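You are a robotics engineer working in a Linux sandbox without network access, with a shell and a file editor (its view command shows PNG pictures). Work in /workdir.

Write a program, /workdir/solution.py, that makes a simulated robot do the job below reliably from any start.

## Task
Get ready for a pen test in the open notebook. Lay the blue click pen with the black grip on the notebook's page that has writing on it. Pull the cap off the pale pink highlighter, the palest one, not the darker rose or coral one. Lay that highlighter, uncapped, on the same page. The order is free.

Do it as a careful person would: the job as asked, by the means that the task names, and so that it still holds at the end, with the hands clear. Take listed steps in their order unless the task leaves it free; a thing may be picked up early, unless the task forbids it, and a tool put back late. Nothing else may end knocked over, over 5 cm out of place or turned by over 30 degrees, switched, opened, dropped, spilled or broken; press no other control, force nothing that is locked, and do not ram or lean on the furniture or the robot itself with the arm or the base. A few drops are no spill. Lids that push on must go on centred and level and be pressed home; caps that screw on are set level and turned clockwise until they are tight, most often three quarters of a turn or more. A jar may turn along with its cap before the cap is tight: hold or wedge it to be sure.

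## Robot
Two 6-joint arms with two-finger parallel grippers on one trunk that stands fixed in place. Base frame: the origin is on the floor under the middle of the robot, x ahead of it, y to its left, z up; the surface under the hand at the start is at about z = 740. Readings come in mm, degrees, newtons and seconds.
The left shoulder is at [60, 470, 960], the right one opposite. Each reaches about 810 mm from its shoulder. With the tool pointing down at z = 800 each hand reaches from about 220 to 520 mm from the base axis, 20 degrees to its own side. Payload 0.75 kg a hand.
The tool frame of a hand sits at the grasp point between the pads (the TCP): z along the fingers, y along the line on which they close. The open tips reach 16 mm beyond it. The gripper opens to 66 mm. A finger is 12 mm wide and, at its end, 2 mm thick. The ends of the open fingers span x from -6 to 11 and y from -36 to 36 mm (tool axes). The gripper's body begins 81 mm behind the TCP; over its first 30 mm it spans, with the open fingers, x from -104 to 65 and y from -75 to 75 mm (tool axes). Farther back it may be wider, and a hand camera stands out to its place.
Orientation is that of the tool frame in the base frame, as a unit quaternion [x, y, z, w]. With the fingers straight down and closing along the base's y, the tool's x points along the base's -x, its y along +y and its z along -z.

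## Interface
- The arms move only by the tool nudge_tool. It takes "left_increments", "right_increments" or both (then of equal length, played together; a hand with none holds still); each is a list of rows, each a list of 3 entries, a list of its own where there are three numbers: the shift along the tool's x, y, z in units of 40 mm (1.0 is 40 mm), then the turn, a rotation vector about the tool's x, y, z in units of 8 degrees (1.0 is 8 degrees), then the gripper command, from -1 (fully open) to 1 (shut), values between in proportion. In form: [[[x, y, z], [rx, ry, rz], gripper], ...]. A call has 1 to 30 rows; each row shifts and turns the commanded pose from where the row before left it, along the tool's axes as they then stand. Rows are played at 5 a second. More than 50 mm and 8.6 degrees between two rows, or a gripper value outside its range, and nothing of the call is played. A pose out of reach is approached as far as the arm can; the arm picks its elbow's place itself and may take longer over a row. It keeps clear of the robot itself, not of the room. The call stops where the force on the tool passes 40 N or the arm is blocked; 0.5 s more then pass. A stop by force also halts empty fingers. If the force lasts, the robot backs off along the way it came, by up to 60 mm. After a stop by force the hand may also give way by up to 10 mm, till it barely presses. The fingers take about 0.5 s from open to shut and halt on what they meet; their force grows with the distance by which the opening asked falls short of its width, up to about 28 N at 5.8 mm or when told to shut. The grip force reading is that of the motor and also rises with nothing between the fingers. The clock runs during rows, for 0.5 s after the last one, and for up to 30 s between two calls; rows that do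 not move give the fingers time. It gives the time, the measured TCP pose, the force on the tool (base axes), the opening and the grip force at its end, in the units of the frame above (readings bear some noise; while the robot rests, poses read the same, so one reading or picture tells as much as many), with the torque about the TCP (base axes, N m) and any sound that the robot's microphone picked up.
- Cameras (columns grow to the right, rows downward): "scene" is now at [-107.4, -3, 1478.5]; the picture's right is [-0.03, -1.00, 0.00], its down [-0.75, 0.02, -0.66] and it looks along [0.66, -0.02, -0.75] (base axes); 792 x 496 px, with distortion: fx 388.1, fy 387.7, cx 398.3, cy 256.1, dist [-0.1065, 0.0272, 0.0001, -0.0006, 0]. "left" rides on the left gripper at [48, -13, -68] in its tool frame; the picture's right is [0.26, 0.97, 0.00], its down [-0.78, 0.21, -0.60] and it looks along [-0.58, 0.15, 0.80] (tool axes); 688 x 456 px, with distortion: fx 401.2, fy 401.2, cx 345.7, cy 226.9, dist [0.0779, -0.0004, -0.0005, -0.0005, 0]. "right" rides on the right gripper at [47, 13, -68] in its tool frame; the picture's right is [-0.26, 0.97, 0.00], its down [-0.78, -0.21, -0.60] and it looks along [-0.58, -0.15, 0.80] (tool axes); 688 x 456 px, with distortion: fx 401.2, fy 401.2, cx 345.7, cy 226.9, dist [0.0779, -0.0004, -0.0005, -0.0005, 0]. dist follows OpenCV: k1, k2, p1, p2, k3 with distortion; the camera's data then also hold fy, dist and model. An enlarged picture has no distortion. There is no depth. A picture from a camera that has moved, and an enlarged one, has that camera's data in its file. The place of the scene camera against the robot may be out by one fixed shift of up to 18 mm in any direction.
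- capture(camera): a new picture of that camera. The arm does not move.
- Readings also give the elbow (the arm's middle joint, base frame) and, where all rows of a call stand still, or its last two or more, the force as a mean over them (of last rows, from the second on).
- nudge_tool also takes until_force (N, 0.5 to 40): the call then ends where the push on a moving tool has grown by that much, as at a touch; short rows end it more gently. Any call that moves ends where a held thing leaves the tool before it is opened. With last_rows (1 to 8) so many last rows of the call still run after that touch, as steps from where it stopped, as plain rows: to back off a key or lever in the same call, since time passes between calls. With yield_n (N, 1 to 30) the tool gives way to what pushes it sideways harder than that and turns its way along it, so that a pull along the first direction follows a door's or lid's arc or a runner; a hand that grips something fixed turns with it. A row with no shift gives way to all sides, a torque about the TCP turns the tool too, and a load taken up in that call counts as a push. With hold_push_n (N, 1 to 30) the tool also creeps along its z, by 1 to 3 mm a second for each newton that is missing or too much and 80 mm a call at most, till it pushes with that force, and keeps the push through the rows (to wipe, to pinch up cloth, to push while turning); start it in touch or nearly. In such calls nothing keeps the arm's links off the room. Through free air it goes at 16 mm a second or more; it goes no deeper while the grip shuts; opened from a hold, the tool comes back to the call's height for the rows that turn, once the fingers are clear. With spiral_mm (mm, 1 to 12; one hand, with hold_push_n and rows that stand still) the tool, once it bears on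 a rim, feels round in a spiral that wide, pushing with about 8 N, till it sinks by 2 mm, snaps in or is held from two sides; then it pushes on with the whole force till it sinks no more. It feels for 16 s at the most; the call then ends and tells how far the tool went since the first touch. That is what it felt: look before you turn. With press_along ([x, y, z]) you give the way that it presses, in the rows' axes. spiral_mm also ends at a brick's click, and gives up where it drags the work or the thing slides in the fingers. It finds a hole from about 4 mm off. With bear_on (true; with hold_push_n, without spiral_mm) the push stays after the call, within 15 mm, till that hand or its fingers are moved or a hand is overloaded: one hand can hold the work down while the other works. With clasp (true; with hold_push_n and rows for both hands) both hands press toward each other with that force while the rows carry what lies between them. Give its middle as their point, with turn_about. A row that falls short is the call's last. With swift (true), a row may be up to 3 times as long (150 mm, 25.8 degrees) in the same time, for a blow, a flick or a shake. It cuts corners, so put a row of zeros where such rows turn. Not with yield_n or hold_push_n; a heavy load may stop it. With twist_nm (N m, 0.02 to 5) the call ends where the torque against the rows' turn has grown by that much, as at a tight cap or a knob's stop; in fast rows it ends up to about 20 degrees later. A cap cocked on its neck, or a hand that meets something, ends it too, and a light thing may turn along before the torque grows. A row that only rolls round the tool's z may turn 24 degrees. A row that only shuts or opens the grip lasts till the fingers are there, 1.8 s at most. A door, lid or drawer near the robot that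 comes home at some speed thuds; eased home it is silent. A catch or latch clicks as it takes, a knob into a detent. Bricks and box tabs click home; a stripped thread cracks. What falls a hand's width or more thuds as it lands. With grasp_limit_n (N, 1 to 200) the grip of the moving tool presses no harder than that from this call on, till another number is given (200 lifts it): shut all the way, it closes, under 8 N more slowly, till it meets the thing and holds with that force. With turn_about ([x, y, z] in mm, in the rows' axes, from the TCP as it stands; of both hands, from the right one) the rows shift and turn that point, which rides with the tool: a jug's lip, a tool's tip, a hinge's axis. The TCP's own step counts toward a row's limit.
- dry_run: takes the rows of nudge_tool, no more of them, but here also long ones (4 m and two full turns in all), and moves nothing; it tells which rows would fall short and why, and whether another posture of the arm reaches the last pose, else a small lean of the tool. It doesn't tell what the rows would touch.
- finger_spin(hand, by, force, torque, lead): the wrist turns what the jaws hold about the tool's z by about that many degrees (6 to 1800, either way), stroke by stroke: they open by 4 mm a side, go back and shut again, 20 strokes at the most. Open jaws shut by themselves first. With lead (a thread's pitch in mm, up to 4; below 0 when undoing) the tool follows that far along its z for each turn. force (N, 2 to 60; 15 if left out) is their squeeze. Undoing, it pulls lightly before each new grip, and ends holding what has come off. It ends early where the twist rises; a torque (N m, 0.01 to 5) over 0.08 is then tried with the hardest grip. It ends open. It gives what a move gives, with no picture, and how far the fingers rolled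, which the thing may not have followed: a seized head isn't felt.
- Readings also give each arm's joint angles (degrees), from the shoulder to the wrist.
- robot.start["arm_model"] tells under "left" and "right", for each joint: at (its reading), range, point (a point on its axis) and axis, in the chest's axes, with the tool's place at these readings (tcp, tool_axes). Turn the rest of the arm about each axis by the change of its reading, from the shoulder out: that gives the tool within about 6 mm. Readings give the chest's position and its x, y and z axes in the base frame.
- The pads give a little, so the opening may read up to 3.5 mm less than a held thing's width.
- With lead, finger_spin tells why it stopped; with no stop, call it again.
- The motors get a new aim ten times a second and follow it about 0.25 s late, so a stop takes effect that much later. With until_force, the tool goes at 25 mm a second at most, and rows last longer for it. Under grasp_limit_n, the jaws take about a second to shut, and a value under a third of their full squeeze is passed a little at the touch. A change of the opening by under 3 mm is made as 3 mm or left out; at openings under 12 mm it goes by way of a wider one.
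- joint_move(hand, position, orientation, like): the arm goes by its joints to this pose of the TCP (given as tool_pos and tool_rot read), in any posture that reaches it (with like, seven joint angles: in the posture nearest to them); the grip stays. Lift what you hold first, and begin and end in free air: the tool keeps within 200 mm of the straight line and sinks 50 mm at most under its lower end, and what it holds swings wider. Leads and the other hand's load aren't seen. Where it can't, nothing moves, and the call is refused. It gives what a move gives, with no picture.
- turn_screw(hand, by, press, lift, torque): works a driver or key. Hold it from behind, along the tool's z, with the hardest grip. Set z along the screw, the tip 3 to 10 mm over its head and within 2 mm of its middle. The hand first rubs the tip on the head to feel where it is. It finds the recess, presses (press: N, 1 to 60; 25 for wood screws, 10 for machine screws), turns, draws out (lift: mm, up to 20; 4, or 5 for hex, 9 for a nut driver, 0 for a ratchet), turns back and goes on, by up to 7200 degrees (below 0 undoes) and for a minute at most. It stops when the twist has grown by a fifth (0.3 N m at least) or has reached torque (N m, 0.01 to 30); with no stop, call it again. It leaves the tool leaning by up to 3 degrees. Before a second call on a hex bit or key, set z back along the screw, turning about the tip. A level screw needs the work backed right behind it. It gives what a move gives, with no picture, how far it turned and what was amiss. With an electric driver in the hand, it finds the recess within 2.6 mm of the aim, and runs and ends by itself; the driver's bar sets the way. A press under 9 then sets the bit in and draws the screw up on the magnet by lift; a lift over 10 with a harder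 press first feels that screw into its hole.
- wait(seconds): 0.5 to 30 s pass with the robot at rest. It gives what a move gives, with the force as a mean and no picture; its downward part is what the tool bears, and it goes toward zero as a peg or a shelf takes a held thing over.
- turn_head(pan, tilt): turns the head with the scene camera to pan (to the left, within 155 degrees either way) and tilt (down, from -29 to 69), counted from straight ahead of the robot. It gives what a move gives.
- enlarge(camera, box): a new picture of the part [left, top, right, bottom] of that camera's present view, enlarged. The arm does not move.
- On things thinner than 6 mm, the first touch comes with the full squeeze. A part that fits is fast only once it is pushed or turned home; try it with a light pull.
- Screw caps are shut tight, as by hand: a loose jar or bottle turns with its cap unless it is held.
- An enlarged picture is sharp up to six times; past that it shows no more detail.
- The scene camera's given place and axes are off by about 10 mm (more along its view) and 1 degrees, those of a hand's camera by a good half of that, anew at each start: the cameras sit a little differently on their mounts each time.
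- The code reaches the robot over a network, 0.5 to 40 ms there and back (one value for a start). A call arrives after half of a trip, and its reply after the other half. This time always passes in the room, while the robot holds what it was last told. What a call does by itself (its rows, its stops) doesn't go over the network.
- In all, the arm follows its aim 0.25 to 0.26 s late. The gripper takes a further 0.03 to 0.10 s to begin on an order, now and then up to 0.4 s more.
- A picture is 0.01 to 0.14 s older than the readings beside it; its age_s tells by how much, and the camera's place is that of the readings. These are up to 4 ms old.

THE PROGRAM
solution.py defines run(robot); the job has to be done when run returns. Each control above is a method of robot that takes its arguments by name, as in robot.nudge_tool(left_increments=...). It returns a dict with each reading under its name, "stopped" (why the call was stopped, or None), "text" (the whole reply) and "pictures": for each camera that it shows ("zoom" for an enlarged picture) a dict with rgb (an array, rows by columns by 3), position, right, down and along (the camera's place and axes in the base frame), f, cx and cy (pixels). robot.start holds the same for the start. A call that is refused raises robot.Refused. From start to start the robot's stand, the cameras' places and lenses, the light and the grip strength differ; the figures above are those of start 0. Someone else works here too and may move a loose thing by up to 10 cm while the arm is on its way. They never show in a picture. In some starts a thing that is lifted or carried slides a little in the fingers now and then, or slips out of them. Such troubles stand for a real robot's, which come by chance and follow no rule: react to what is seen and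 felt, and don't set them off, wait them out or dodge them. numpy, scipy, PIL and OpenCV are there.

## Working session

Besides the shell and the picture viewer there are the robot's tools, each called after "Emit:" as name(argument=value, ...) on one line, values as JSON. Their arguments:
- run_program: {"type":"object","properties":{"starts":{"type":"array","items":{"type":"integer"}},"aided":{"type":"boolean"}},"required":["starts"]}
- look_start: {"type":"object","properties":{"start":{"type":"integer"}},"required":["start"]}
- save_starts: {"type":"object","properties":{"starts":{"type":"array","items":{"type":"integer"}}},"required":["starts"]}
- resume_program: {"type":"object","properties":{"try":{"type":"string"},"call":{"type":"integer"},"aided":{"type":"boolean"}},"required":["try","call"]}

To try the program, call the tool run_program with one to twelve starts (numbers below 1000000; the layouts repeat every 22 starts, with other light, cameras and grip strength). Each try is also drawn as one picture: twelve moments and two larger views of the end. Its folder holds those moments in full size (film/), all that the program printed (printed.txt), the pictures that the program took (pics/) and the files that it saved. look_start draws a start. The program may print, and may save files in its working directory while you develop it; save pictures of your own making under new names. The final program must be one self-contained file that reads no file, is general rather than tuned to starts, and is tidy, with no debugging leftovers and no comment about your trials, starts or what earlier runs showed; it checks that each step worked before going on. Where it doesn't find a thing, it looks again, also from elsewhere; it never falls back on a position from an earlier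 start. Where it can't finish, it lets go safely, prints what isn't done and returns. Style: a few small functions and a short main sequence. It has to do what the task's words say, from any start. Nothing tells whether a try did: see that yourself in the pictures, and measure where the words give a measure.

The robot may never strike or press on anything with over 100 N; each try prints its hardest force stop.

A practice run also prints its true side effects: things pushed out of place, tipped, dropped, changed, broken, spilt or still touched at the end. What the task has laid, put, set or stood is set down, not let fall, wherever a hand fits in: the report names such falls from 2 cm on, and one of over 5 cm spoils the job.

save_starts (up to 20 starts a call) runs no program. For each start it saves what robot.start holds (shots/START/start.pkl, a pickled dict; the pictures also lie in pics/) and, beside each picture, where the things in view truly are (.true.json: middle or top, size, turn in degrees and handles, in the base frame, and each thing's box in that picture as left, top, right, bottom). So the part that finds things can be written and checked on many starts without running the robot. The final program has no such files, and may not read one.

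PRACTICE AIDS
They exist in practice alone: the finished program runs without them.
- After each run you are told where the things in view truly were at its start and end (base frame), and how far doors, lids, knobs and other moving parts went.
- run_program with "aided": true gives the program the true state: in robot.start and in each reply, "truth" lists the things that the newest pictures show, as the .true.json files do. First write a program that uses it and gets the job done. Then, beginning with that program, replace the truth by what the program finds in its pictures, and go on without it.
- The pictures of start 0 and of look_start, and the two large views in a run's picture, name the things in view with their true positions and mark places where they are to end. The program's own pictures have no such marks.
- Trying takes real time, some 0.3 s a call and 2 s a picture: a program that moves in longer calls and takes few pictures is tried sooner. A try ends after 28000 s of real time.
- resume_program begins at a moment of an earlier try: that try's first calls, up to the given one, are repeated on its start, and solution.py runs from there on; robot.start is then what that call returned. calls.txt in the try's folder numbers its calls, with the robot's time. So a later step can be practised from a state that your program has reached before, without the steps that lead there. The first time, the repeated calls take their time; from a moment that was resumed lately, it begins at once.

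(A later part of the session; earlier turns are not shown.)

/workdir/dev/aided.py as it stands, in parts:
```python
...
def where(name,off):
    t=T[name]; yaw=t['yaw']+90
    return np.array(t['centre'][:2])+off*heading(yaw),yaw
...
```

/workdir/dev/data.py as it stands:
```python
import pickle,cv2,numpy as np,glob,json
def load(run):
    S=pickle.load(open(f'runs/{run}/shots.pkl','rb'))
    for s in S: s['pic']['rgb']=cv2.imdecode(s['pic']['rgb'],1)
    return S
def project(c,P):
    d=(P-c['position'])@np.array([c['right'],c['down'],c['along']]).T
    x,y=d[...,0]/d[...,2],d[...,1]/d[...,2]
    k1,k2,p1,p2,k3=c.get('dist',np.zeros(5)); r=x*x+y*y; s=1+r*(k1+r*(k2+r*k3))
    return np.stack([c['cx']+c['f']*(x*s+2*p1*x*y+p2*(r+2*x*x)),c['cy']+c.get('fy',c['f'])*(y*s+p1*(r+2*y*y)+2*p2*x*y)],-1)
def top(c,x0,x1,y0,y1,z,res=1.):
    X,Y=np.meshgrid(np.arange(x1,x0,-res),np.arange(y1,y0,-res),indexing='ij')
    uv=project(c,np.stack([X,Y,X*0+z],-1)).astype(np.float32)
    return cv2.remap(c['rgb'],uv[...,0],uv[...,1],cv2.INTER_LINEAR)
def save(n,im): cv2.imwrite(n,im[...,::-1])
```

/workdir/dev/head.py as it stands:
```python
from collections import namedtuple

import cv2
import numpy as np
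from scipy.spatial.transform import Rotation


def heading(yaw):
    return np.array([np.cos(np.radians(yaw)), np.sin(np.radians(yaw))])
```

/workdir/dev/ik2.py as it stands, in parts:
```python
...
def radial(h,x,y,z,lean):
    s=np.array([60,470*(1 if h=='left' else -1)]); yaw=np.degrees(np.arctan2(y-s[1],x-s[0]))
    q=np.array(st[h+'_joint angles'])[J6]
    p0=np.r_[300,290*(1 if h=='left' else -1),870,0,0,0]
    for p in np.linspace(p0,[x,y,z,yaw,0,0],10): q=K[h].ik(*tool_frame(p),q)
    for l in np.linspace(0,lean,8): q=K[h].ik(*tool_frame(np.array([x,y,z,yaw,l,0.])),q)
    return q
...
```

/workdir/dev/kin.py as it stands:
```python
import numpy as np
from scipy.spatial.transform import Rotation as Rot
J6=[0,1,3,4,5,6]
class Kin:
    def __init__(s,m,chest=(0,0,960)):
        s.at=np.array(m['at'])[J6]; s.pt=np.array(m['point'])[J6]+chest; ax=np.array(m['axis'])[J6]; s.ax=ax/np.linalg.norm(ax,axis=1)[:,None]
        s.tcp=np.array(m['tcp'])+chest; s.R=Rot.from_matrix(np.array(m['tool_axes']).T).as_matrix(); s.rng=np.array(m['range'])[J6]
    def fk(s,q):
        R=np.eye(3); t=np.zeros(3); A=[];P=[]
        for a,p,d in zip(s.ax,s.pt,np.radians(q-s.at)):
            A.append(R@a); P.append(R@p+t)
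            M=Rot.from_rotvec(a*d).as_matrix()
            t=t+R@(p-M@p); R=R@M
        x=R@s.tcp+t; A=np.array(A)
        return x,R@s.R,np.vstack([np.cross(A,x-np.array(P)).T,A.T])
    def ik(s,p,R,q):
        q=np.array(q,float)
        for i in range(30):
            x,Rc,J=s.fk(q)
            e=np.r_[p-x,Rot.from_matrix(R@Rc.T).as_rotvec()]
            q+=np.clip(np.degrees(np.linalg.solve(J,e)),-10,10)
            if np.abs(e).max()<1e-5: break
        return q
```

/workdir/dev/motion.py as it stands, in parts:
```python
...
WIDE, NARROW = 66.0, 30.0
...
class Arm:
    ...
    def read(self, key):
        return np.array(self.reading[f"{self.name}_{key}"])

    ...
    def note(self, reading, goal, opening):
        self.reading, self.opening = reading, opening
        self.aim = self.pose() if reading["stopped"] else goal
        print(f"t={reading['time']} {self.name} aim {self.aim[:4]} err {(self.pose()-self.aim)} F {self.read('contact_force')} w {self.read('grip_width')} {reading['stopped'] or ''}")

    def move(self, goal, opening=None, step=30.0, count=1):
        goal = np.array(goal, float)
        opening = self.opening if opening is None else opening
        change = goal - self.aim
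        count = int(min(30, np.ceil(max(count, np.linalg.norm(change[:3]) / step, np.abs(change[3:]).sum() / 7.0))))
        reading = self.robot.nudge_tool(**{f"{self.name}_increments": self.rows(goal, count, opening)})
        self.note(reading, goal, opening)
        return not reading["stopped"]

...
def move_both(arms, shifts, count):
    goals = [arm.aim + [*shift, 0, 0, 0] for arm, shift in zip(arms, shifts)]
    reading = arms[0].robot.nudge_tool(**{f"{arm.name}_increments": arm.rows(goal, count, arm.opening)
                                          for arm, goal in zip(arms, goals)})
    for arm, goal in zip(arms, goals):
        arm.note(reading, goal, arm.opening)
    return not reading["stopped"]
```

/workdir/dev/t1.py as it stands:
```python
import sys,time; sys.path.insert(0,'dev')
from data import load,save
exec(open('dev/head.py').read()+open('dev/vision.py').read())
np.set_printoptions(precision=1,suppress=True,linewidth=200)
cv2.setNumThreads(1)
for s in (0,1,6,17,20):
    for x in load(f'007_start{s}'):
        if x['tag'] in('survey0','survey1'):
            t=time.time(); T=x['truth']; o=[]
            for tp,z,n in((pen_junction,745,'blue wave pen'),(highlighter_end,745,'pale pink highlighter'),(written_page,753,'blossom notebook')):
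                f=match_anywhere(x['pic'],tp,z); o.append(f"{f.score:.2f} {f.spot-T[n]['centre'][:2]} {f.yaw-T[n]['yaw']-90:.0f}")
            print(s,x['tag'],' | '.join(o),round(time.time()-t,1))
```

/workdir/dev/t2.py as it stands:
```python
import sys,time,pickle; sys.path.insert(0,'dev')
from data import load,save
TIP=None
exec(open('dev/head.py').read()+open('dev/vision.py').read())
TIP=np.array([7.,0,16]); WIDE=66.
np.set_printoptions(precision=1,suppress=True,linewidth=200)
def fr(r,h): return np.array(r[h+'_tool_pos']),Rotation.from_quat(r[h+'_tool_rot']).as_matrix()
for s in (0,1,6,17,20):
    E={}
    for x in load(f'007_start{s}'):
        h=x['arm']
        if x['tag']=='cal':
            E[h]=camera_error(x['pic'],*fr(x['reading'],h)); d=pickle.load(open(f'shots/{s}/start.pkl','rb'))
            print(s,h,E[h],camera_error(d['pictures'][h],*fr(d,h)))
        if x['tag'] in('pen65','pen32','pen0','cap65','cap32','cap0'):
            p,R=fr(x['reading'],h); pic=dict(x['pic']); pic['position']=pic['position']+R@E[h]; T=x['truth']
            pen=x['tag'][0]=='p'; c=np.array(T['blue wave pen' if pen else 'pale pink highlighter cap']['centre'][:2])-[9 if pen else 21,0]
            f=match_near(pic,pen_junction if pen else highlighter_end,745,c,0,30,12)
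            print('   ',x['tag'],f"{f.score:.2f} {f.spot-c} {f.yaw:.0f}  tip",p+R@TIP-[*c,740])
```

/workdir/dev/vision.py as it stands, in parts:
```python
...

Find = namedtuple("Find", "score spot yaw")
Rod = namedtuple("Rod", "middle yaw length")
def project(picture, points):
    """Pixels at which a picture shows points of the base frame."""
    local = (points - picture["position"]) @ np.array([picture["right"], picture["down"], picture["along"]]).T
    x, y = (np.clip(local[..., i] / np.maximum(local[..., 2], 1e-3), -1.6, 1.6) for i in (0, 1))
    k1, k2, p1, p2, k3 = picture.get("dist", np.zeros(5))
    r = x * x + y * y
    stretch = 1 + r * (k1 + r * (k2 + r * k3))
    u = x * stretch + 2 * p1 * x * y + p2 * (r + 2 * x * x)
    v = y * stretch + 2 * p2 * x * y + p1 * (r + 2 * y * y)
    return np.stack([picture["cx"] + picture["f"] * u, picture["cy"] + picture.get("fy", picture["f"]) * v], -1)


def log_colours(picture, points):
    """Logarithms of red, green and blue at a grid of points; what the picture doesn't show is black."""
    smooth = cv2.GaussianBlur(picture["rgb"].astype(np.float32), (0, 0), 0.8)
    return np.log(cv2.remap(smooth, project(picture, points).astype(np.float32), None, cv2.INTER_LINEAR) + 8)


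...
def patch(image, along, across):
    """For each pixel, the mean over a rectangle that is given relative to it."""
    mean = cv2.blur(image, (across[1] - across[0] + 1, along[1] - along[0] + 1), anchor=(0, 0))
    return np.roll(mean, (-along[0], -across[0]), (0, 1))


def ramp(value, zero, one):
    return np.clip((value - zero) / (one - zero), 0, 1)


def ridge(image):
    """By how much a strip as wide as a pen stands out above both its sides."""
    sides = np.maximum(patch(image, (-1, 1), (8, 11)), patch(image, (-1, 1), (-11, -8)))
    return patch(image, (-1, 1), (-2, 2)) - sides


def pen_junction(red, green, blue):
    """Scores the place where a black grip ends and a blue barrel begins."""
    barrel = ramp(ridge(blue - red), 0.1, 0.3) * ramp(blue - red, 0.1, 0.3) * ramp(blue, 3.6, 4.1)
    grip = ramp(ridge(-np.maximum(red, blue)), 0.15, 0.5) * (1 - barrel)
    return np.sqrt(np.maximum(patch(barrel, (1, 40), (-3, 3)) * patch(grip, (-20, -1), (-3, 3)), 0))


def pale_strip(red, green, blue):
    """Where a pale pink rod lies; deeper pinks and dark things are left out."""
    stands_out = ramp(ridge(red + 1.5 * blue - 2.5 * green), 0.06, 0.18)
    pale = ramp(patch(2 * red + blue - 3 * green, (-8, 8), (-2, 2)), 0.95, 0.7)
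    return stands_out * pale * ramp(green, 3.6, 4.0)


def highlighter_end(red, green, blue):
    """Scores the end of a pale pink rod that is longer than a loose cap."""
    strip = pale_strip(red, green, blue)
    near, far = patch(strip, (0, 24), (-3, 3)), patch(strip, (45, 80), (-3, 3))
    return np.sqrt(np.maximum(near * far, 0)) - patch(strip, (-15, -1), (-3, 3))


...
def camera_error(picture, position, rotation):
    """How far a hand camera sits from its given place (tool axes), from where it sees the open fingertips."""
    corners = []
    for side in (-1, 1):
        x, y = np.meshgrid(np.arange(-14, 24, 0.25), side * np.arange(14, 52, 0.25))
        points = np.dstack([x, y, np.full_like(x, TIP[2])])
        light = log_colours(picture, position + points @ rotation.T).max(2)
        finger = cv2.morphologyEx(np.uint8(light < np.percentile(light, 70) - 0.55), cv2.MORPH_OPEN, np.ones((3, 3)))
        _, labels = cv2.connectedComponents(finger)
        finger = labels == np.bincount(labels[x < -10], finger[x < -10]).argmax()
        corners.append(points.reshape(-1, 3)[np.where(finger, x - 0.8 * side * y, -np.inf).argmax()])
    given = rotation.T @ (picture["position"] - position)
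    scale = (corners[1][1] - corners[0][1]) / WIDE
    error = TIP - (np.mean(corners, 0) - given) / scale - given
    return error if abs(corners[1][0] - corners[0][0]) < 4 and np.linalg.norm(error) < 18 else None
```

View /workdir/pics/t3.png

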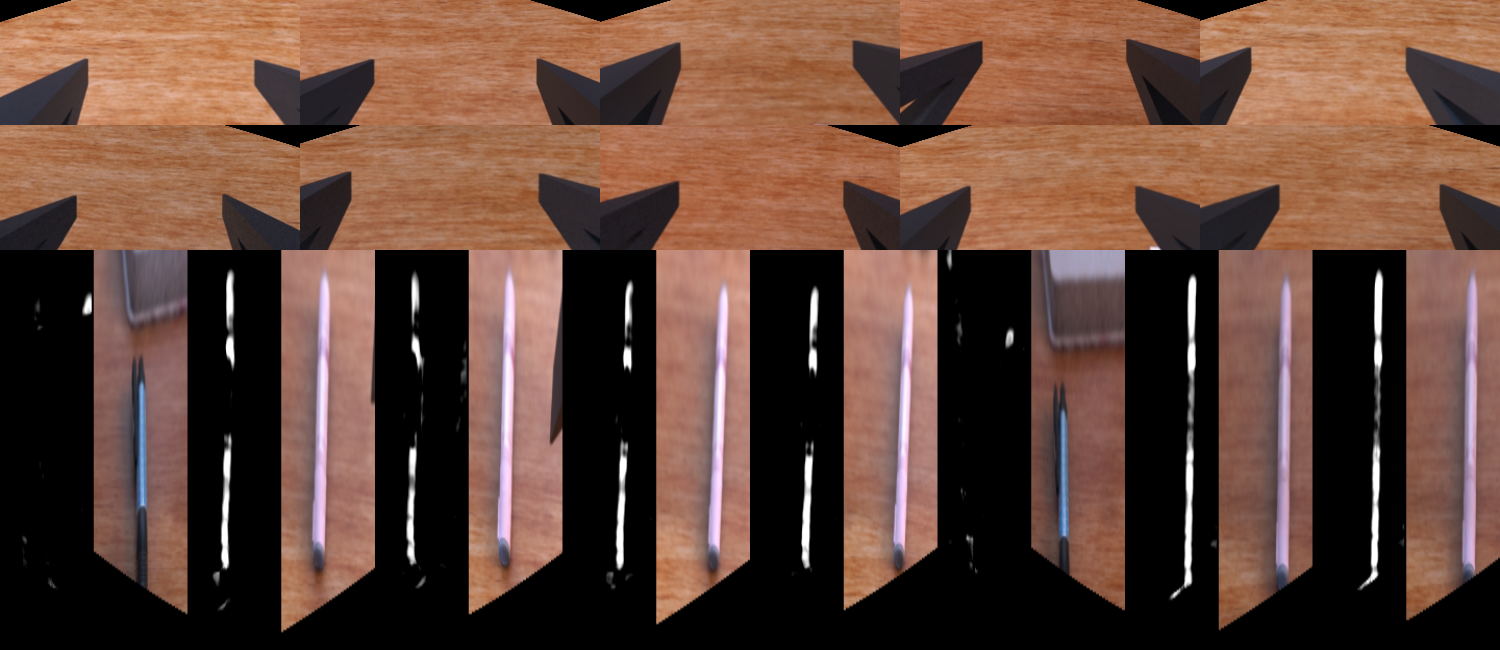

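```bash
cd /workdir; python3 - <<'E'
s=open('dev/vision.py').read()
a=s.index('def pale_strip'); b=s.index('def highlighter_end')
s=s[:a]+'''def pale_strip(red, green, blue):
    """Where a pale pink rod lies: lighter than the desk or pinker than paper, and neither rose, coral nor blue."""
    on_desk = ramp(ridge(blue), 0.2, 0.45)
    on_paper = ramp(ridge(red - green), 0.05, 0.13) * ramp(blue - red, -0.4, -0.25)
    pale = ramp(patch(2 * red + blue - 3 * green, (-8, 8), (-2, 2)), 0.95, 0.7)
    return np.maximum(on_desk, on_paper) * pale * ramp(red - green, -0.2, -0.05)


'''+s[b:]
s=s.replace("np.arange(14, 52, 0.25)","np.arange(14, 62, 0.25)").replace("np.bincount(labels[x < -10], finger[x < -10])","np.bincount(labels[x < 0], finger[x < 0])")
open('dev/vision.py','w').write(s)
E
python3 dev/t2.py; python3 dev/t1.py; cat > dev/t4.py <<'E'
import sys,time,pickle; sys.path.insert(0,'dev')
exec(open('dev/head.py').read()+open('dev/vision.py').read())
TIP=np.array([7.,0,16]); WIDE=66.
np.set_printoptions(precision=1,suppress=True,linewidth=200)
def fr(r,h): return np.array(r[h+'_tool_pos']),Rotation.from_quat(r[h+'_tool_rot']).as_matrix()
o=[];bad=[]
for s in range(40):
    d=pickle.load(open(f'shots/{s}/start.pkl','rb'))
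    for h in('left','right'):
        e=camera_error(d['pictures'][h],*fr(d,h))
        (bad.append((s,h)) if e is None else o.append(e))
o=np.array(o); print(bad,o.mean(0),o.std(0),np.abs(o).max(0))
E
python3 dev/t4.py
```

```text
0 left [-0.  -8.   1.5] [ 0.2 -7.4  2.1]
0 right [ 0.9 -1.9 -0.6] [ 1.4 -2.5  0. ]
    pen65 0.77 [-6.  -2.1] 1  tip [-54.1  -2.7  68.4]
    pen32 0.75 [-5.1 -2.9] -1  tip [-15.5  -2.7  34.9]
    pen0 0.65 [29.3  0.4] -7  tip [ 8.3 -0.3  1. ]
    cap65 0.98 [ 1. -0.] -2  tip [-43.    3.9  67.8]
    cap32 0.98 [3.2 2.8] -3  tip [-4.7  2.4 35.6]
    cap0 0.75 [-0.6  6.1] -4  tip [20.9  0.3 -0.8]
1 left [-8.3 -5.5  4.7] [-7.4 -4.5  4.8]
1 right [ -2.2   0.  -11.4] [ -2.   -0.6 -10.6]
    pen65 0.81 [7.1 1.5] -4  tip [-55.4  -1.1  67.5]
    pen32 0.85 [8.2 2.4] -4  tip [-30.7   0.1  48.2]
    pen0 0.72 [1.3 3.9] -5  tip [ 7.4 -1.7  4.4]
    cap65 0.97 [8. 3.] 0  tip [-42.9   2.7  71.9]
    cap32 0.98 [9. 3.] 0  tip [-20.6   0.7  51.4]
    cap0 0.97 [9.  2.2] 1  tip [19.3  1.7 27.1]
6 left [-1.9  8.6 -4.6] [-1.5  8.9 -4. ]
6 right [ 10.5   1.9 -10.2] [10.8  1.7 -9.8]
    pen65 0.76 [-24.3  -8.2] -2  tip [-54.3  -1.3  67.8]
    pen32 0.79 [-15.3  -7.5] -2  tip [-16.1  -0.9  37.6]
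    pen0 0.62 [-10.1  -7.8] -1  tip [ 9.7 -3.4 -5.5]
    cap65 0.97 [ 4.8 -2.4] -5  tip [-40.6   4.6  69.8]
    cap32 0.98 [ 6.  -0.4] -4  tip [-3.5  3.3 36.9]
    cap0 0.83 [9.1 1.2] -5  tip [19.7  1.   0.5]
17 left [-8.7  3.3 10.6] [-6.6  4.  11.4]
17 right [-0.8 -4.3  0.6] [-0.6 -4.9  0.3]
    pen65 0.88 [-6.2 11.9] 1  tip [-54.5  -0.4  69.7]
    pen32 0.63 [25.9 14.7] -10  tip [-15.7  -1.3  38.2]
    pen0 0.74 [-6.9  8.1] -1  tip [9.6 0.8 1.1]
    cap65 0.93 [ -1.5 -13. ] -2  tip [-41.7   2.4  68.4]
    cap32 0.97 [ -1.4 -12. ] -2  tip [-23.4   1.7  52.6]
    cap0 0.97 [ 15.6 -10.6] -2  tip [19.4 -1.1 29.8]
20 left [ 1.  -1.   0.9] None
20 right [ 1.5 -3.6 -1.3] [ 2.1 -3.8 -1. ]
    pen65 0.84 [-5.1 -3.9] -1  tip [-55.2  -0.6  67.7]
    pen32 0.82 [-5.2 -6.8] -2  tip [-15.8  -0.8  36.1]
    pen0 0.70 [29.3 -1.1] -10  tip [9.4 0.9 0.4]
    cap65 0.76 [28.9  6.5] 1  tip [-41.7   1.9  65.9]
    cap32 0.97 [10.7  7.4] 2  tip [-24.8   1.9  52.7]
    cap0 0.96 [12.  8.] 0  tip [19.3  1.1 29.7]
0 survey0 1.00 [-11.   8.] 0 | 0.98 [60.  8.] 180 | 0.76 [-6.3  8.1] -1 5.1
0 survey1 0.97 [0.4 8.6] 0 | 0.98 [60.  8.] 180 | 0.98 [-7.4  7. ] 0 5.4
1 survey0 0.96 [-11. -26.] -1 | 0.98 [ 61. -27.] 179 | 0.95 [ -1.8 -26.1] 0 5.0
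1 survey1 0.97 [  2.  -31.1] -1 | 0.98 [-80. -25.] -1 | 0.95 [ -1.8 -26.1] 0 5.0
6 survey0 0.95 [-11. -16.] -1 | 0.98 [-78. -16.] -1 | 0.98 [ -0.7 -16.4] 0 4.8
6 survey1 0.96 [  3.9 -17.9] 0 | 0.98 [-78. -16.] -1 | 0.97 [ -0.1 -17.4] 0 4.8
17 survey0 0.95 [-5. 26.] 1 | 0.98 [-74.  25.] 2 | 0.95 [ 7.  31.6] 1 4.9
17 survey1 0.97 [10.5 29.5] 2 | 0.98 [-74.  25.] 2 | 0.95 [ 6.7 30.6] 1 4.9
20 survey0 1.00 [-11. -17.] -1 | 0.99 [-82. -16.] 0 | 0.99 [ -0.7 -19.7] 0 4.9
20 survey1 0.99 [  4.1 -20.6] 0 | 0.99 [-82. -16.] 0 | 0.97 [ -0.8 -18.7] 0 4.9
[(3, 'left'), (7, 'right'), (8, 'left'), (9, 'right'), (18, 'left'), (18, 'right'), (20, 'left'), (31, 'right'), (36, 'right')] [-0.8 -1.  -0.2] [4.7 3.6 5.2] [12.1 10.8 13.4]
```

```bash
cd /workdir; cat > dev/main.py <<'E'
"""Lay the blue pen and the uncapped pale pink highlighter on the notebook's written page.

Lengths are in mm and angles in degrees; a spot is an (x, y) in the base frame, a height is counted from the desk.
"""
from collections import Counter, namedtuple
from contextlib import suppress

import cv2
import numpy as np
from scipy.spatial.transform import Rotation

DESK = 740.0                        # z of the desk top, until a hand has felt it
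PAGE_HEIGHT = 13.0
PAGE_HALF = np.array([106.0, 75.0])  # along and across the page
RADIUS = 5.0                        # of the pen and of the highlighter
PEN_LENGTH = 138.0
PEN_MIDDLE = 12.0                   # from where its grip meets its barrel
CAPPED_LENGTH = 130.0               # the highlighter is longer than this only with its cap on
END_GRIP = 19.0                     # how far from the highlighter's ends the hands hold it to pull
PEN_PLACE = np.array([-20.0, 19.0])  # along and across from the middle of the page
HIGHLIGHTER_PLACE = np.array([-14.0, -26.0])

TIP = np.array([7.0, 0.0, 16.0])    # the lowest corner of the leaning fingers, in the tool frame
WIDE, NARROW, SHUT = 66.0, 30.0, 0.0
LEAN = 35.0                         # gains reach, and keeps two hands apart on one highlighter
CARRY = 42.0
NEAR_LIMIT, NEAR_LIMIT_HIGH = 286.0, 215.0  # least x at which a low and a high hand clear the robot's body
WRIST_REACH = 565.0
POINTING_DOWN = np.diag([-1.0, 1.0, -1.0])

Find = namedtuple("Find", "score spot yaw")
Rod = namedtuple("Rod", "name middle yaw length height")  # yaw points away from the writing end
Desk = namedtuple("Desk", "page pen highlighter clearing")


class Setback(Exception):
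    """A step went wrong: let go safely, look again and decide anew."""


def heading(yaw):
    return np.array([np.cos(np.radians(yaw)), np.sin(np.radians(yaw))])


def bearing(offset):
    return np.degrees(np.arctan2(offset[1], offset[0]))


def axes(yaw):
    """Rows: the direction of yaw and the one to its left."""
    return np.array([heading(yaw), heading(yaw + 90)])


def wrap(angle, period=360.0):
    return (angle + period / 2) % period - period / 2


# ---------------------------------------------------------------- pictures

def project(picture, points):
    """Pixels at which a picture shows points of the base frame."""
    local = (points - picture["position"]) @ np.array([picture["right"], picture["down"], picture["along"]]).T
    x, y = (np.clip(local[..., i] / np.maximum(local[..., 2], 1e-3), -1.6, 1.6) for i in (0, 1))
    k1, k2, p1, p2, k3 = picture.get("dist", np.zeros(5))
    r = x * x + y * y
    stretch = 1 + r * (k1 + r * (k2 + r * k3))
    u = x * stretch + 2 * p1 * x * y + p2 * (r + 2 * x * x)
    v = y * stretch + 2 * p2 * x * y + p1 * (r + 2 * y * y)
    return np.stack([picture["cx"] + picture["f"] * u, picture["cy"] + picture.get("fy", picture["f"]) * v], -1)


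def log_colours(picture, points):
    """Logarithms of red, green and blue at a grid of points; what the picture doesn't show is black."""
    smooth = cv2.GaussianBlur(picture["rgb"].astype(np.float32), (0, 0), 0.8)
    return np.log(cv2.remap(smooth, project(picture, points).astype(np.float32), None, cv2.INTER_LINEAR) + 8)


def level_grid(spot, yaw, z, along, across):
    """A grid of points at z: one row for each step along yaw from spot, one column for each step to its left."""
    xy = spot + np.dstack(np.meshgrid(along, across, indexing="ij")) @ axes(yaw)
    return np.dstack([xy, np.full(xy.shape[:2], z)])


def patch(image, along, across):
    """For each pixel, the mean over a rectangle that is given relative to it."""
    mean = cv2.blur(image, (across[1] - across[0] + 1, along[1] - along[0] + 1), anchor=(0, 0))
    return np.roll(mean, (-along[0], -across[0]), (0, 1))


def ramp(value, zero, one):
    return np.clip((value - zero) / (one - zero), 0, 1)


def ridge(image):
    """By how much a strip as wide as a pen stands out above both its sides."""
    sides = np.maximum(patch(image, (-1, 1), (8, 11)), patch(image, (-1, 1), (-11, -8)))
    return patch(image, (-1, 1), (-2, 2)) - sides


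def pen_junction(red, green, blue):
    """Scores the place where a black grip ends and a blue barrel begins."""
    barrel = ramp(ridge(blue - red), 0.1, 0.3) * ramp(blue - red, 0.1, 0.3) * ramp(blue, 3.6, 4.1)
    grip = ramp(ridge(-np.maximum(red, blue)), 0.15, 0.5) * (1 - barrel)
    both = patch(barrel, (1, 40), (-3, 3)) * patch(grip, (-20, -1), (-3, 3))
    return np.sqrt(np.maximum(both, 0)) - patch(barrel, (-20, -4), (-6, 6))


def highlighter_end(red, green, blue):
    """Scores the end of a rod that is longer than a loose cap and pale pink: neither rose, nor coral, nor blue."""
    on_desk = ramp(ridge(blue), 0.2, 0.45)
    on_paper = ramp(ridge(red - green), 0.05, 0.13) * ramp(blue - red, -0.4, -0.25)
    pale = ramp(patch(2 * red + blue - 3 * green, (-8, 8), (-2, 2)), 0.95, 0.7)
    strip = np.maximum(on_desk, on_paper) * pale * ramp(red - green, -0.2, -0.05)
    both = patch(strip, (0, 24), (-3, 3)) * patch(strip, (45, 80), (-3, 3))
    return np.sqrt(np.maximum(both, 0)) - patch(strip, (-15, -1), (-3, 3))


def written_page(red, green, blue):
    """Scores the middle of a page with ink on it: paper with three free edges and the facing page to its right."""
    paper = ramp(blue - red, -0.45, -0.25) * ramp(blue, 4.0, 4.4)
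    ink = ramp(cv2.morphologyEx(green, cv2.MORPH_BLACKHAT, np.ones((7, 7))), 0.1, 0.25)
    edges = (patch(paper, (97, 105), (-60, 70)) - patch(paper, (107, 115), (-60, 70))
             + patch(paper, (-100, 100), (70, 78)) - patch(paper, (-100, 100), (80, 88))
             + patch(paper, (-114, -106), (-60, 70)) - patch(paper, (-136, -128), (-60, 70))) / 3
    written = ramp(patch(ink, (-92, 92), (-60, 62)), 0.0, 0.008)
    return patch(paper, (-100, 100), (-90, 70)) * (0.3 + 0.7 * edges) * written


def bare_desk(red, green, blue):
    """Scores the middle of a clearing for the highlighter and the two hands on it."""
    return patch(ramp(blue - red, -0.25, -0.4), (-100, 100), (-50, 50))


TEMPLATES = {"pen": pen_junction, "highlighter": highlighter_end}


def best_match(picture, template, z, spot, reach, yaws):
    """Where within reach of spot, and at which of the yaws, a template fits the view from above best."""
    half = int(reach) + 140
    steps = np.arange(-half, half + 1.0)
    view = log_colours(picture, level_grid(spot, 0.0, z, steps, steps))
    distance = np.hypot(*np.meshgrid(steps, steps)) / reach
    penalty = np.where(distance > 1, np.inf, 0.02 * distance).astype(np.float32)
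    finds = []
    for yaw in yaws:
        turn = cv2.getRotationMatrix2D((half, half), -yaw, 1.0)
        turned = cv2.warpAffine(view, turn, view.shape[:2], borderValue=np.log([8.0] * 3))
        score = template(*cv2.split(turned)) - penalty
        row, column = np.unravel_index(score.argmax(), score.shape)
        finds.append(Find(score[row, column], spot + steps[[row, column]] @ axes(yaw), yaw))
    return max(finds, key=lambda find: find.score)


def match_near(picture, template, z, spot, yaw, reach, turn=6):
    """The best match close to a guess, or None."""
    find = best_match(picture, template, z, spot, reach, yaw + np.arange(-turn, turn + 0.5))
    return find if find.score > 0.5 else None


def over_page(page, spot, margin=0.0):
    return page is not None and (np.abs(axes(page.yaw) @ (spot - page.spot)) < PAGE_HALF - margin).all()


def find_page(picture, centre):
    rough = best_match(picture, written_page, DESK + PAGE_HEIGHT, centre, 300.0, np.arange(0.0, 360.0, 6.0))
    return match_near(picture, written_page, DESK + PAGE_HEIGHT, rough.spot, rough.yaw, 12.0)


def find_rod(name, picture, centre, page):
    """The pen or the highlighter, on the desk or on the page; None if the picture doesn't show it."""
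    template = TEMPLATES[name]
    rough = best_match(picture, template, DESK + RADIUS, centre, 330.0, np.arange(0.0, 360.0, 6.0))
    inner = rough.spot + (0.0 if name == "pen" else 60.0) * heading(rough.yaw)
    height = PAGE_HEIGHT if over_page(page, inner) else 0.0
    z = DESK + height + RADIUS
    first = match_near(picture, template, z, rough.spot, rough.yaw, 25.0)
    if not first:
        return None
    if name == "pen":
        return Rod(name, first.spot + PEN_MIDDLE * heading(first.yaw), first.yaw, PEN_LENGTH, height)
    second = match_near(picture, template, z, first.spot + 130 * heading(first.yaw), first.yaw + 180, 35.0)
    if not second:
        return None
    # A darker band is printed round the barrel near its rear end.
    nib, rear = sorted((first, second), key=lambda end: -log_colours(
        picture, level_grid(end.spot, end.yaw, z, np.arange(28.0, 42.0), np.arange(-2.0, 3.0)))[..., 1].mean())
    span = rear.spot - nib.spot
    return Rod(name, nib.spot + span / 2, bearing(span), np.linalg.norm(span), height)


def camera_error(picture, position, rotation):
    """How far a hand camera sits from its given place (tool axes), from where it sees the open fingertips."""
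    corners = []
    for side in (-1, 1):
        x, y = np.meshgrid(np.arange(-14, 24, 0.25), side * np.arange(14, 62, 0.25))
        points = np.dstack([x, y, np.full_like(x, TIP[2])])
        light = log_colours(picture, position + points @ rotation.T).max(2)
        dark = cv2.morphologyEx(np.uint8(light < np.percentile(light, 70) - 0.55), cv2.MORPH_OPEN, np.ones((3, 3)))
        labels = cv2.connectedComponents(dark)[1]
        finger = labels == np.bincount(labels[x < 0], dark[x < 0]).argmax()
        corners.append(points.reshape(-1, 3)[np.where(finger, x - 0.8 * side * y, -np.inf).argmax()])
    given = rotation.T @ (picture["position"] - position)
    scale = (corners[1][1] - corners[0][1]) / WIDE
    error = TIP - (np.mean(corners, 0) - given) / scale - given
    return error if abs(corners[1][0] - corners[0][0]) < 4 and np.linalg.norm(error) < 22 else None


# ---------------------------------------------------------------- the robot

class Arm:
    """One arm. A pose is [x, y, z, yaw, lean] of the fingertips, which lean forward along yaw."""

    def __init__(self, robot, name):
        self.robot, self.name = robot, name
        self.side = 1 if name == "left" else -1
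        self.shoulder = np.array([60.0, 470.0 * self.side])
        self.reading = robot.start
        self.aim, self.command = self.pose(), self.frame()
        self.opening = WIDE
        self.desk = DESK
        self.camera_error = np.zeros(3)

    def read(self, key):
        return np.array(self.reading[f"{self.name}_{key}"])

    def frame(self):
        return self.read("tool_pos"), Rotation.from_quat(self.read("tool_rot")).as_matrix()

    def pose(self):
        position, rotation = self.frame()
        yaw, _, pitch = Rotation.from_matrix(rotation @ POINTING_DOWN).as_euler("ZXY", degrees=True)
        return np.r_[position + rotation @ TIP, self.facing(yaw, 360.0), -pitch]

    def facing(self, yaw, period=180.0):
        """The yaw at which this hand lies along a line, with the wrist on its own side."""
        return wrap(yaw + 50.0 * self.side, period) - 50.0 * self.side

    def reaches(self, spot, yaw):
        wrist = spot - 120.0 * heading(self.facing(yaw))
        return np.linalg.norm(wrist - self.shoulder) < WRIST_REACH

    def holds(self):
        return self.opening == SHUT and 5.0 < self.read("grip_width") < 15.0

    def frame_for(self, pose):
        """The tool frame of a pose; it leans less where the hand would come into line with the forearm."""
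        out = pose[:2] - self.shoulder
        lean = min(pose[4], np.linalg.norm(out) / 13.0 - 7.0 + 0.4 * abs(wrap(pose[3] - bearing(out))))
        rotation = Rotation.from_euler("ZY", [pose[3], -lean], degrees=True).as_matrix() @ POINTING_DOWN
        return pose[:3] - rotation @ TIP, rotation

    def rows_to(self, goal, opening, count):
        """Rows for nudge_tool; the goal becomes the new aim."""
        frames = [self.command] + [self.frame_for(pose) for pose in np.linspace(self.aim, goal, count + 1)[1:]]
        grips = 1.0 - 2.0 * np.linspace(self.opening, opening, count + 1)[1:] / WIDE
        self.aim, self.command, self.opening = goal, frames[-1], opening
        return [[(r0.T @ (p1 - p0) / 40.0).tolist(),
                 (Rotation.from_matrix(r0.T @ r1).as_rotvec(degrees=True) / 8.0).tolist(), float(grip)]
                for (p0, r0), (p1, r1), grip in zip(frames, frames[1:], grips)]

    def note(self, reading):
        """Takes in the reply to a move; returns what kept the arm from finishing it, if anything."""
        self.reading = reading
        trouble = reading["stopped"] or ("out of reach" if "out of reach" in reading["text"] else None)
        if trouble:
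            self.aim, self.command = self.pose(), self.frame()
        return trouble

    def move(self, goal, opening=None, step=30.0, count=1):
        opening = self.opening if opening is None else opening
        change, held = goal - self.aim, self.holds()
        count = int(min(30, np.ceil(max(count, np.linalg.norm(change[:3]) / step, np.hypot(*change[3:]) / 4.5))))
        rows = self.rows_to(goal, opening, count)
        trouble = self.note(self.robot.nudge_tool(**{f"{self.name}_increments": rows}))
        if held and opening == SHUT and not self.holds():
            trouble = "it lost what it held"
        if trouble:
            raise Setback(f"{self.name} hand: {trouble}")

    def shift(self, x=0.0, y=0.0, z=0.0, **options):
        self.move(self.aim + [x, y, z, 0, 0], **options)

    def go(self, spot, height, yaw, lean=LEAN, **options):
        self.move(np.r_[spot, self.desk + height, yaw, lean], **options)

    def touch_down(self, spot, height):
        """Lowers the fingertips at spot till they stop sinking, then takes the pressure off again."""
        for _ in range(3):
            if np.linalg.norm(spot - self.pose()[:2]) > 2.0:
                self.shift(*(spot - self.pose()[:2]))
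        level, sunk = self.desk + height, [self.pose()[2]]
        while not (len(sunk) > 3 and sunk[-4] - sunk[-1] < 3.0 and sunk[-2] - sunk[-1] < 0.8
                   and sunk[-1] - self.aim[2] > (8.0 if sunk[-1] < level + 9.0 else 20.0)):
            if self.aim[2] < level - 45.0:
                raise Setback(f"{self.name} hand: felt nothing under the fingers")
            self.shift(*(spot - self.pose()[:2]) * (0.5 if sunk[-1] > level + 6.0 else 0.0), -2.5)
            sunk.append(self.pose()[2])
        self.shift(z=sunk[-1] + 2.0 - self.aim[2])
        return sunk[-1] - height

    def park(self):
        """Rises and goes aside with open fingers, out of the scene camera's way."""
        for _ in range(3):
            with suppress(Setback):
                self.shift(z=max(0.0, self.desk + 100.0 - self.aim[2]), step=15.0)
                return self.go([300.0, 290.0 * self.side], 130.0, 0.0, 0.0, opening=WIDE)

    def recover(self):
        """Sets down what the hand holds, parks, and gives the arm an absolute aim again."""
        with suppress(Setback):
            if self.holds():
                self.touch_down(self.pose()[:2], 0.0)
        with suppress(Setback):
            self.shift(opening=max(NARROW, self.opening), count=6)
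        self.park()
        position, rotation = self.command
        with suppress(self.robot.Refused):
            self.note(self.robot.joint_move(hand=self.name, position=position.tolist(),
                                            orientation=Rotation.from_matrix(rotation).as_quat().tolist(),
                                            like=self.read("joint angles").tolist()))

    def picture(self):
        picture = self.robot.capture(camera=self.name)["pictures"][self.name]
        return {**picture, "position": picture["position"] + self.frame()[1] @ self.camera_error}

    def calibrate_camera(self):
        """Finds the hand camera's true place, over another background if the fingertips don't show well."""
        for _ in range(4):
            error = camera_error(self.picture(), *self.frame())
            if error is not None:
                self.camera_error = error
                break
            with suppress(Setback):
                self.shift(-10.0, -40.0 * self.side)


class Head:
    """The scene camera; its error against the right hand is learnt whenever that hand takes something."""

    def __init__(self, robot, arms):
        self.robot, self.arms = robot, arms
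        self.error = np.zeros(2)

    def views(self):
        """Pictures of the desk with the spots they centre on: ahead, to both sides, then from both hands."""
        for pan in (0, 22, -22):
            self.robot.turn_head(pan=pan, tilt=52)
            whole = self.robot.capture(camera="scene")["pictures"]["scene"]
            centre = 455.0 * heading(pan)
            corners = project(whole, level_grid(centre, pan, DESK, [-275.0, 275.0], [-260.0, 260.0]))
            corners = np.clip(corners.reshape(-1, 2), 0, whole["rgb"].shape[1::-1])
            box = [int(value) for value in (*corners.min(0), *corners.max(0))]
            zoom = self.robot.enlarge(camera="scene", box=box)["pictures"]["zoom"]
            yield {**zoom, "position": zoom["position"] + np.r_[self.error, 0.0]}, centre
        for arm in self.arms:
            yield arm.picture(), arm.aim[:2]

    def survey(self):
        page = pen = highlighter = clearing = None
        for picture, centre in self.views():
            clearing = clearing or best_match(picture, bare_desk, DESK, np.array([335.0, -15.0]), 35.0, [-90.0])
            page = page or find_page(picture, centre)
            pen = pen or find_rod("pen", picture, centre, page)
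            highlighter = highlighter or find_rod("highlighter", picture, centre, page)
            if page and pen and highlighter:
                break
        return Desk(page, pen, highlighter, clearing.spot)


# ---------------------------------------------------------------- handling

def look_at(arm, rod, close):
    """Measures a rod anew with the hand camera, from behind the end or mark that faces the wrist."""
    yaw = arm.aim[3] + wrap(rod.yaw - arm.aim[3], 180.0) if close else arm.facing(rod.yaw)
    lead, mark_yaw = (PEN_MIDDLE, rod.yaw) if rod.name == "pen" else (rod.length / 2, yaw)
    mark = rod.middle - lead * heading(mark_yaw)
    spot = mark - (25.0 if close else 70.0) * heading(yaw)
    spot[0] = max(spot[0], NEAR_LIMIT if close else NEAR_LIMIT_HIGH)
    arm.go(spot, rod.height + 68.0, yaw, opening=WIDE)
    if close:
        arm.go(spot, rod.height + 20.0, yaw, step=15.0)
    seen = match_near(arm.picture(), TEMPLATES[rod.name], arm.desk + rod.height + RADIUS, mark, mark_yaw,
                      *((25.0, 8) if close else (55.0, 14)))
    if not seen:
        raise Setback(f"the {rod.name} is not where it was seen")
    # From this low a viewpoint, a mark on the rod's top seems to lie a little beyond its true place.
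    middle = seen.spot - 4.0 * heading(yaw) + lead * heading(seen.yaw)
    return rod._replace(middle=middle, yaw=rod.yaw + seen.yaw - mark_yaw)


def grip(arm, rod, lead):
    """Shuts the fingers on a rod, about lead behind its middle; returns the rod as measured and the true lead."""
    for _ in range(3):
        guess, rod = rod, look_at(arm, rod, close=True)
        if np.linalg.norm(rod.middle - guess.middle) < 10.0:
            break
    yaw = arm.aim[3] + wrap(rod.yaw - arm.aim[3], 180.0)
    if heading(yaw)[0] > 0.3:
        lead = min(lead, (rod.middle[0] - NEAR_LIMIT) / heading(yaw)[0])
    spot = rod.middle - lead * heading(yaw)
    arm.go(spot, rod.height + 18.0, yaw, opening=NARROW, step=10.0, count=3)
    arm.desk = np.clip(arm.touch_down(spot, rod.height), DESK - 8.0, DESK + 8.0)
    arm.shift(opening=SHUT, count=4)
    if not arm.holds():
        raise Setback(f"the {arm.name} hand missed the {rod.name}")
    return rod, (rod.middle - arm.pose()[:2]) @ heading(yaw)


def carry(arm, lead, middle, yaw, height):
    """Brings the held rod's middle to a spot and sets it down there, still holding it."""
    spot = middle - lead * heading(yaw)
    arm.shift(z=arm.desk + CARRY + 8.0 - arm.aim[2], step=10.0)
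    arm.go(spot, CARRY, yaw, step=15.0)
    arm.go(spot, height + 14.0, yaw, step=10.0)
    arm.touch_down(spot, height)


def release(arm):
    arm.shift(opening=NARROW, count=6)
    arm.park()


def lay_on_page(right, lead, page, place):
    carry(right, lead, page.spot + place @ axes(page.yaw), right.facing(page.yaw) + 6.0, PAGE_HEIGHT)
    release(right)


def move_to_page(head, left, right, desk, rod, place):
    """The right hand lays a rod on the page; one out of its reach is first brought to the clearing by the left."""
    if not right.reaches(rod.middle, rod.yaw):
        _, lead = grip(left, look_at(left, rod, close=False), 0.0)
        carry(left, lead, desk.clearing, -90.0, 0.0)
        return release(left)
    seen = look_at(right, rod, close=False)
    if np.linalg.norm(seen.middle - rod.middle) > 20.0:
        # Either the rod has been moved or the scene camera is off: a new survey tells which.
        right.park()
        desk = head.survey()
        rod = getattr(desk, rod.name)
        if not rod or not desk.page or np.linalg.norm(seen.middle - rod.middle) > 60.0:
            raise Setback(f"the two cameras disagree about the {seen.name}")
        seen = look_at(right, seen, close=False)
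    seen, lead = grip(right, seen, 0.0)
    error = seen.middle - rod.middle
    head.error += error
    lay_on_page(right, lead, desk.page._replace(spot=desk.page.spot + error), place)


def move_both(arms, shifts, count):
    rows = {f"{arm.name}_increments": arm.rows_to(arm.aim + [*shift, 0, 0], SHUT, count)
            for arm, shift in zip(arms, shifts)}
    reading = arms[0].robot.nudge_tool(**rows)
    for arm in arms:
        arm.note(reading)
    if not all(arm.holds() for arm in arms):
        raise Setback("the highlighter slipped out of a hand")


def pull_apart(left, right):
    """Two hands that have parted by more than the cap's depth, and both still hold, have pulled it off."""
    def gap():
        return np.linalg.norm(left.pose()[:2] - right.pose()[:2])

    move_both((left, right), [(0.0, 0.0, 20.0)] * 2, 3)
    before = gap()
    for _ in range(8):
        move_both((left, right), [(*-15.0 * heading(arm.aim[3]), 0.0) for arm in (left, right)], 5)
        if gap() > before + 50.0:
            return
    raise Setback("the cap did not come off")


def uncap(left, right, desk):
    """Turns the highlighter crosswise, pulls its cap off with both hands, and lays down cap and highlighter."""
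    rod = desk.highlighter
    wanted = rod.length / 2 - END_GRIP
    if not left.reaches(rod.middle - wanted * heading(left.facing(rod.yaw)), rod.yaw):
        _, lead = grip(right, look_at(right, rod, close=False), 0.0)
        carry(right, lead, desk.clearing, 90.0, 0.0)
        return release(right)
    rod, lead = grip(left, look_at(left, rod, close=False), wanted)
    left_has_cap = abs(wrap(rod.yaw - left.aim[3])) < 90.0
    carry(left, lead, desk.clearing, -90.0, 0.0)
    if lead < wanted - 9.0:
        return release(left)  # its end was too near the robot to be gripped; from here it can be
    rod = rod._replace(middle=desk.clearing, yaw=-90.0, height=0.0)
    _, lead = grip(right, look_at(right, rod, close=False), wanted)
    pull_apart(left, right)
    left.touch_down(left.pose()[:2], 0.0)
    release(left)
    if left_has_cap:
        lay_on_page(right, lead - 7.0, desk.page, HIGHLIGHTER_PLACE)
    else:
        right.touch_down(right.pose()[:2], 0.0)
        release(right)


# ---------------------------------------------------------------- the job

def lies_on(page, rod):
    if not rod or not over_page(page, rod.middle, 25.0):
        return False
    return all(over_page(page, rod.middle + end * rod.length / 2 * heading(rod.yaw), -3.0) for end in (-1, 1))


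def open_steps(head, left, right, desk):
    """What the survey shows to be still undone, each with the action for it (None where a thing wasn't found)."""
    page, pen, highlighter, _ = desk
    steps = {}
    if not lies_on(page, pen):
        steps["lay the pen on the page"] = page and pen and (
            lambda: move_to_page(head, left, right, desk, pen, PEN_PLACE))
    if not highlighter or highlighter.length > CAPPED_LENGTH:
        steps["uncap the highlighter and lay it on the page"] = page and highlighter and (
            lambda: uncap(left, right, desk))
    elif not lies_on(page, highlighter):
        steps["lay the highlighter on the page"] = page and (
            lambda: move_to_page(head, left, right, desk, highlighter, HIGHLIGHTER_PLACE))
    return steps


def run(robot):
    arms = left, right = Arm(robot, "left"), Arm(robot, "right")
    head = Head(robot, arms)
    for arm in arms:
        arm.recover()
        arm.calibrate_camera()
    tries = Counter()
    while True:
        steps = open_steps(head, left, right, head.survey())
        step = next((name for name, action in steps.items() if action and tries[name] < 6), None)
        if not step:
            break
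        tries[step] += 1
        try:
            steps[step]()
        except Setback as setback:
            print(f"{step}: {setback}")
            for arm in arms:
                arm.recover()
    print("Not done: " + "; ".join(steps) if steps else "Done.")
E
cat > dev/t5.py <<'E'
import sys,time,pickle; sys.path.insert(0,'dev')
from data import load
from kin import *
exec(open('dev/main.py').read())
np.set_printoptions(precision=0,suppress=True,linewidth=200)
st=pickle.load(open('shots/20/start.pkl','rb'))
class Rb: start=st
for h,paths in (('left',[[(231,100,808,0),(286,100,760,0),(301,100,780,0),(335,35,782,-90),(335,80,840,-90)],[(281,100,808,0),(351,100,780,0),(310,50,782,-90)],[(281,200,808,0),(351,200,780,0),(335,35,782,-90)],[(260,200,808,-45),(300,160,745,-45),(335,35,782,-90)]]),
  ('right',[[(335,-155,808,90),(335,-65,745,90),(335,-110,780,90),(530,-85,782,15),(530,-85,745,15)],[(335,-155,808,90),(335,-110,780,90),(480,-135,782,15)],[(332,-104,808,53),(380,-40,745,53),(561,-30,782,15),(561,-30,742,15)],[(240,0,808,0),(315,0,745,0),(511,-30,742,15)]])):
    a=Arm(Rb,h); K=Kin(st['arm_model'][h]); park=np.array([300,290*a.side,870,0,0.])
    for P in paths:
        q=np.array(st[h+'_joint angles'])[J6]; cur=a.aim; Q=[];L=[]
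        for g in [park]+[np.r_[p,35.] for p in P]+[np.r_[P[-1][:2],840,P[-1][3],35],park]:
            n=int(np.ceil(max(np.linalg.norm((g-cur)[:3])/30,np.hypot(*(g-cur)[3:])/4.5,1)))
            for p in np.linspace(cur,g,n+1)[1:]:
                f=a.frame_for(p); q=K.ik(*f,q); Q.append(q); 
                if p[4]==35: L.append(np.degrees(np.arccos(-f[1][2,2])))
            cur=g
        Q=np.array(Q); print(h,'min',Q.min(0),'max',Q.max(0),'step',np.abs(np.diff(Q,axis=0)).max(0),'lean',round(min(L)))
np.set_printoptions(precision=1)
for s in (0,1,6,17,20):
    for x in load(f'007_start{s}'):
        if x['tag'] in('survey0','survey2'):
            c=np.array([455.,0]); pg=find_page(x['pic'],c); T=x['truth']
            print(s,pg and (round(pg.score,2),pg.spot,pg.yaw),*[r and (r.middle,round(r.yaw),round(r.length),r.height,lies_on(pg,r)) for r in(find_rod(n,x['pic'],c,pg) for n in TEMPLATES)],best_match(x['pic'],bare_desk,DESK,np.array([335.,-15]),35.,[-90.]).spot)
E
python3 dev/t5.py 2>&1 | sed 's/np.float..//g; s/array//g; s/np.//g'
```

```text
left min [ 36.   0.  91. -75.   7. -88.] max [ 82.  33. 127.  61.  79. 120.] step [ 7.  5.  8. 31.  5. 36.] lean 31
left min [ 36.   0.  91. -74.   7. -95.] max [ 74.  32. 126.  70.  79. 112.] step [ 6.  5.  8. 28.  5. 32.] lean 31
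left min [ 36.  -0.  91. -87.   8. -88.] max [ 69.  33. 134.  71.  79. 122.] step [ 4.  4.  8. 27.  5. 31.] lean 29
left min [  36.   -1.   91.  -88.    4. -108.] max [ 56.  33. 142.  90.  79.  96.] step [ 3.  6.  8. 55.  5. 60.] lean 22
right min [  36.    0.   78.  -40.    9. -108.] max [ 50.  49. 130.  70.  79.  62.] step [ 3.  4.  7. 18.  4. 22.] lean 35
right min [  36.    0.   91.  -51.    7. -107.] max [ 50.  34. 130.  73.  79.  74.] step [ 3.  4.  7. 25.  4. 28.] lean 32
right min [ 36.   0.  53. -29.   5.   1.] max [ 54.  62. 125.   0.  79.  51.] step [ 3.  6.  9. 16.  6. 19.] lean 28
right min [ 36.   0.  68. -48.  33.  36.] max [ 82.  54. 125.   0.  79. 107.] step [6. 5. 7. 5. 4. 9.] lean 35
0 ((0.74), ([576.7, -38.5]), (9.0)) (([366.,   9.]), 0, 138, 0.0, False) (([397.5, 107.4]), 0, 141, 0.0, False) [308. -15.]
0 ((0.95), ([575.6, -37.6]), (9.0)) (([559.2,  -3.5]), 34, 138, 13.0, True) (([551.1, -49.8]), -131, 117, 13.0, True) [335. -43.]
1 ((0.97), ([ 530.2, -122.8]), (9.0)) (([315. , -75.2]), -1, 138, 0.0, False) (([349. ,  24.2]), -1, 140, 0.0, False) [300. -15.]
1 ((0.95), ([ 530.2, -122.8]), (9.0)) (([ 513.8, -107. ]), 20, 138, 13.0, True) (([349.5,  28.5]), 0, 141, 0.0, False) [335. -15.]
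6 ((0.98), ([581.2, -62.2]), (9.0)) (([364. , -15.2]), -1, 138, 0.0, False) (([399.5,  83.5]), 0, 141, 0.0, False) [307. -22.]
6 ((0.97), ([580.4, -54.2]), (7.0)) (([561.9, -28.3]), 19, 138, 13.0, True) (([569.5, -75. ]), -165, 109, 13.0, True) [335. -15.]
17 ((0.92), ([539.9, -14.7]), (11.0)) (([322. ,  27.2]), 1, 138, 0.0, False) (([354.5, 126.9]), 2, 143, 0.0, False) [335. -15.]
17 ((0.95), ([539.7, -13.7]), (10.0)) (([520.1,  -3. ]), 18, 138, 13.0, True) (([354. , 127.3]), 1, 142, 0.0, False) [335. -15.]
20 ((0.99), ([531.3, -65.4]), (9.0)) (([316. , -16.2]), -1, 138, 0.0, False) (([347.5,  83.6]), -1, 143, 0.0, False) [343. -22.]
20 ((0.97), ([531.3, -65.4]), (9.0)) (([516.4, -36.8]), 18, 138, 13.0, True) (([347.5,  83.4]), 0, 143, 0.0, False) [335. -22.]
```

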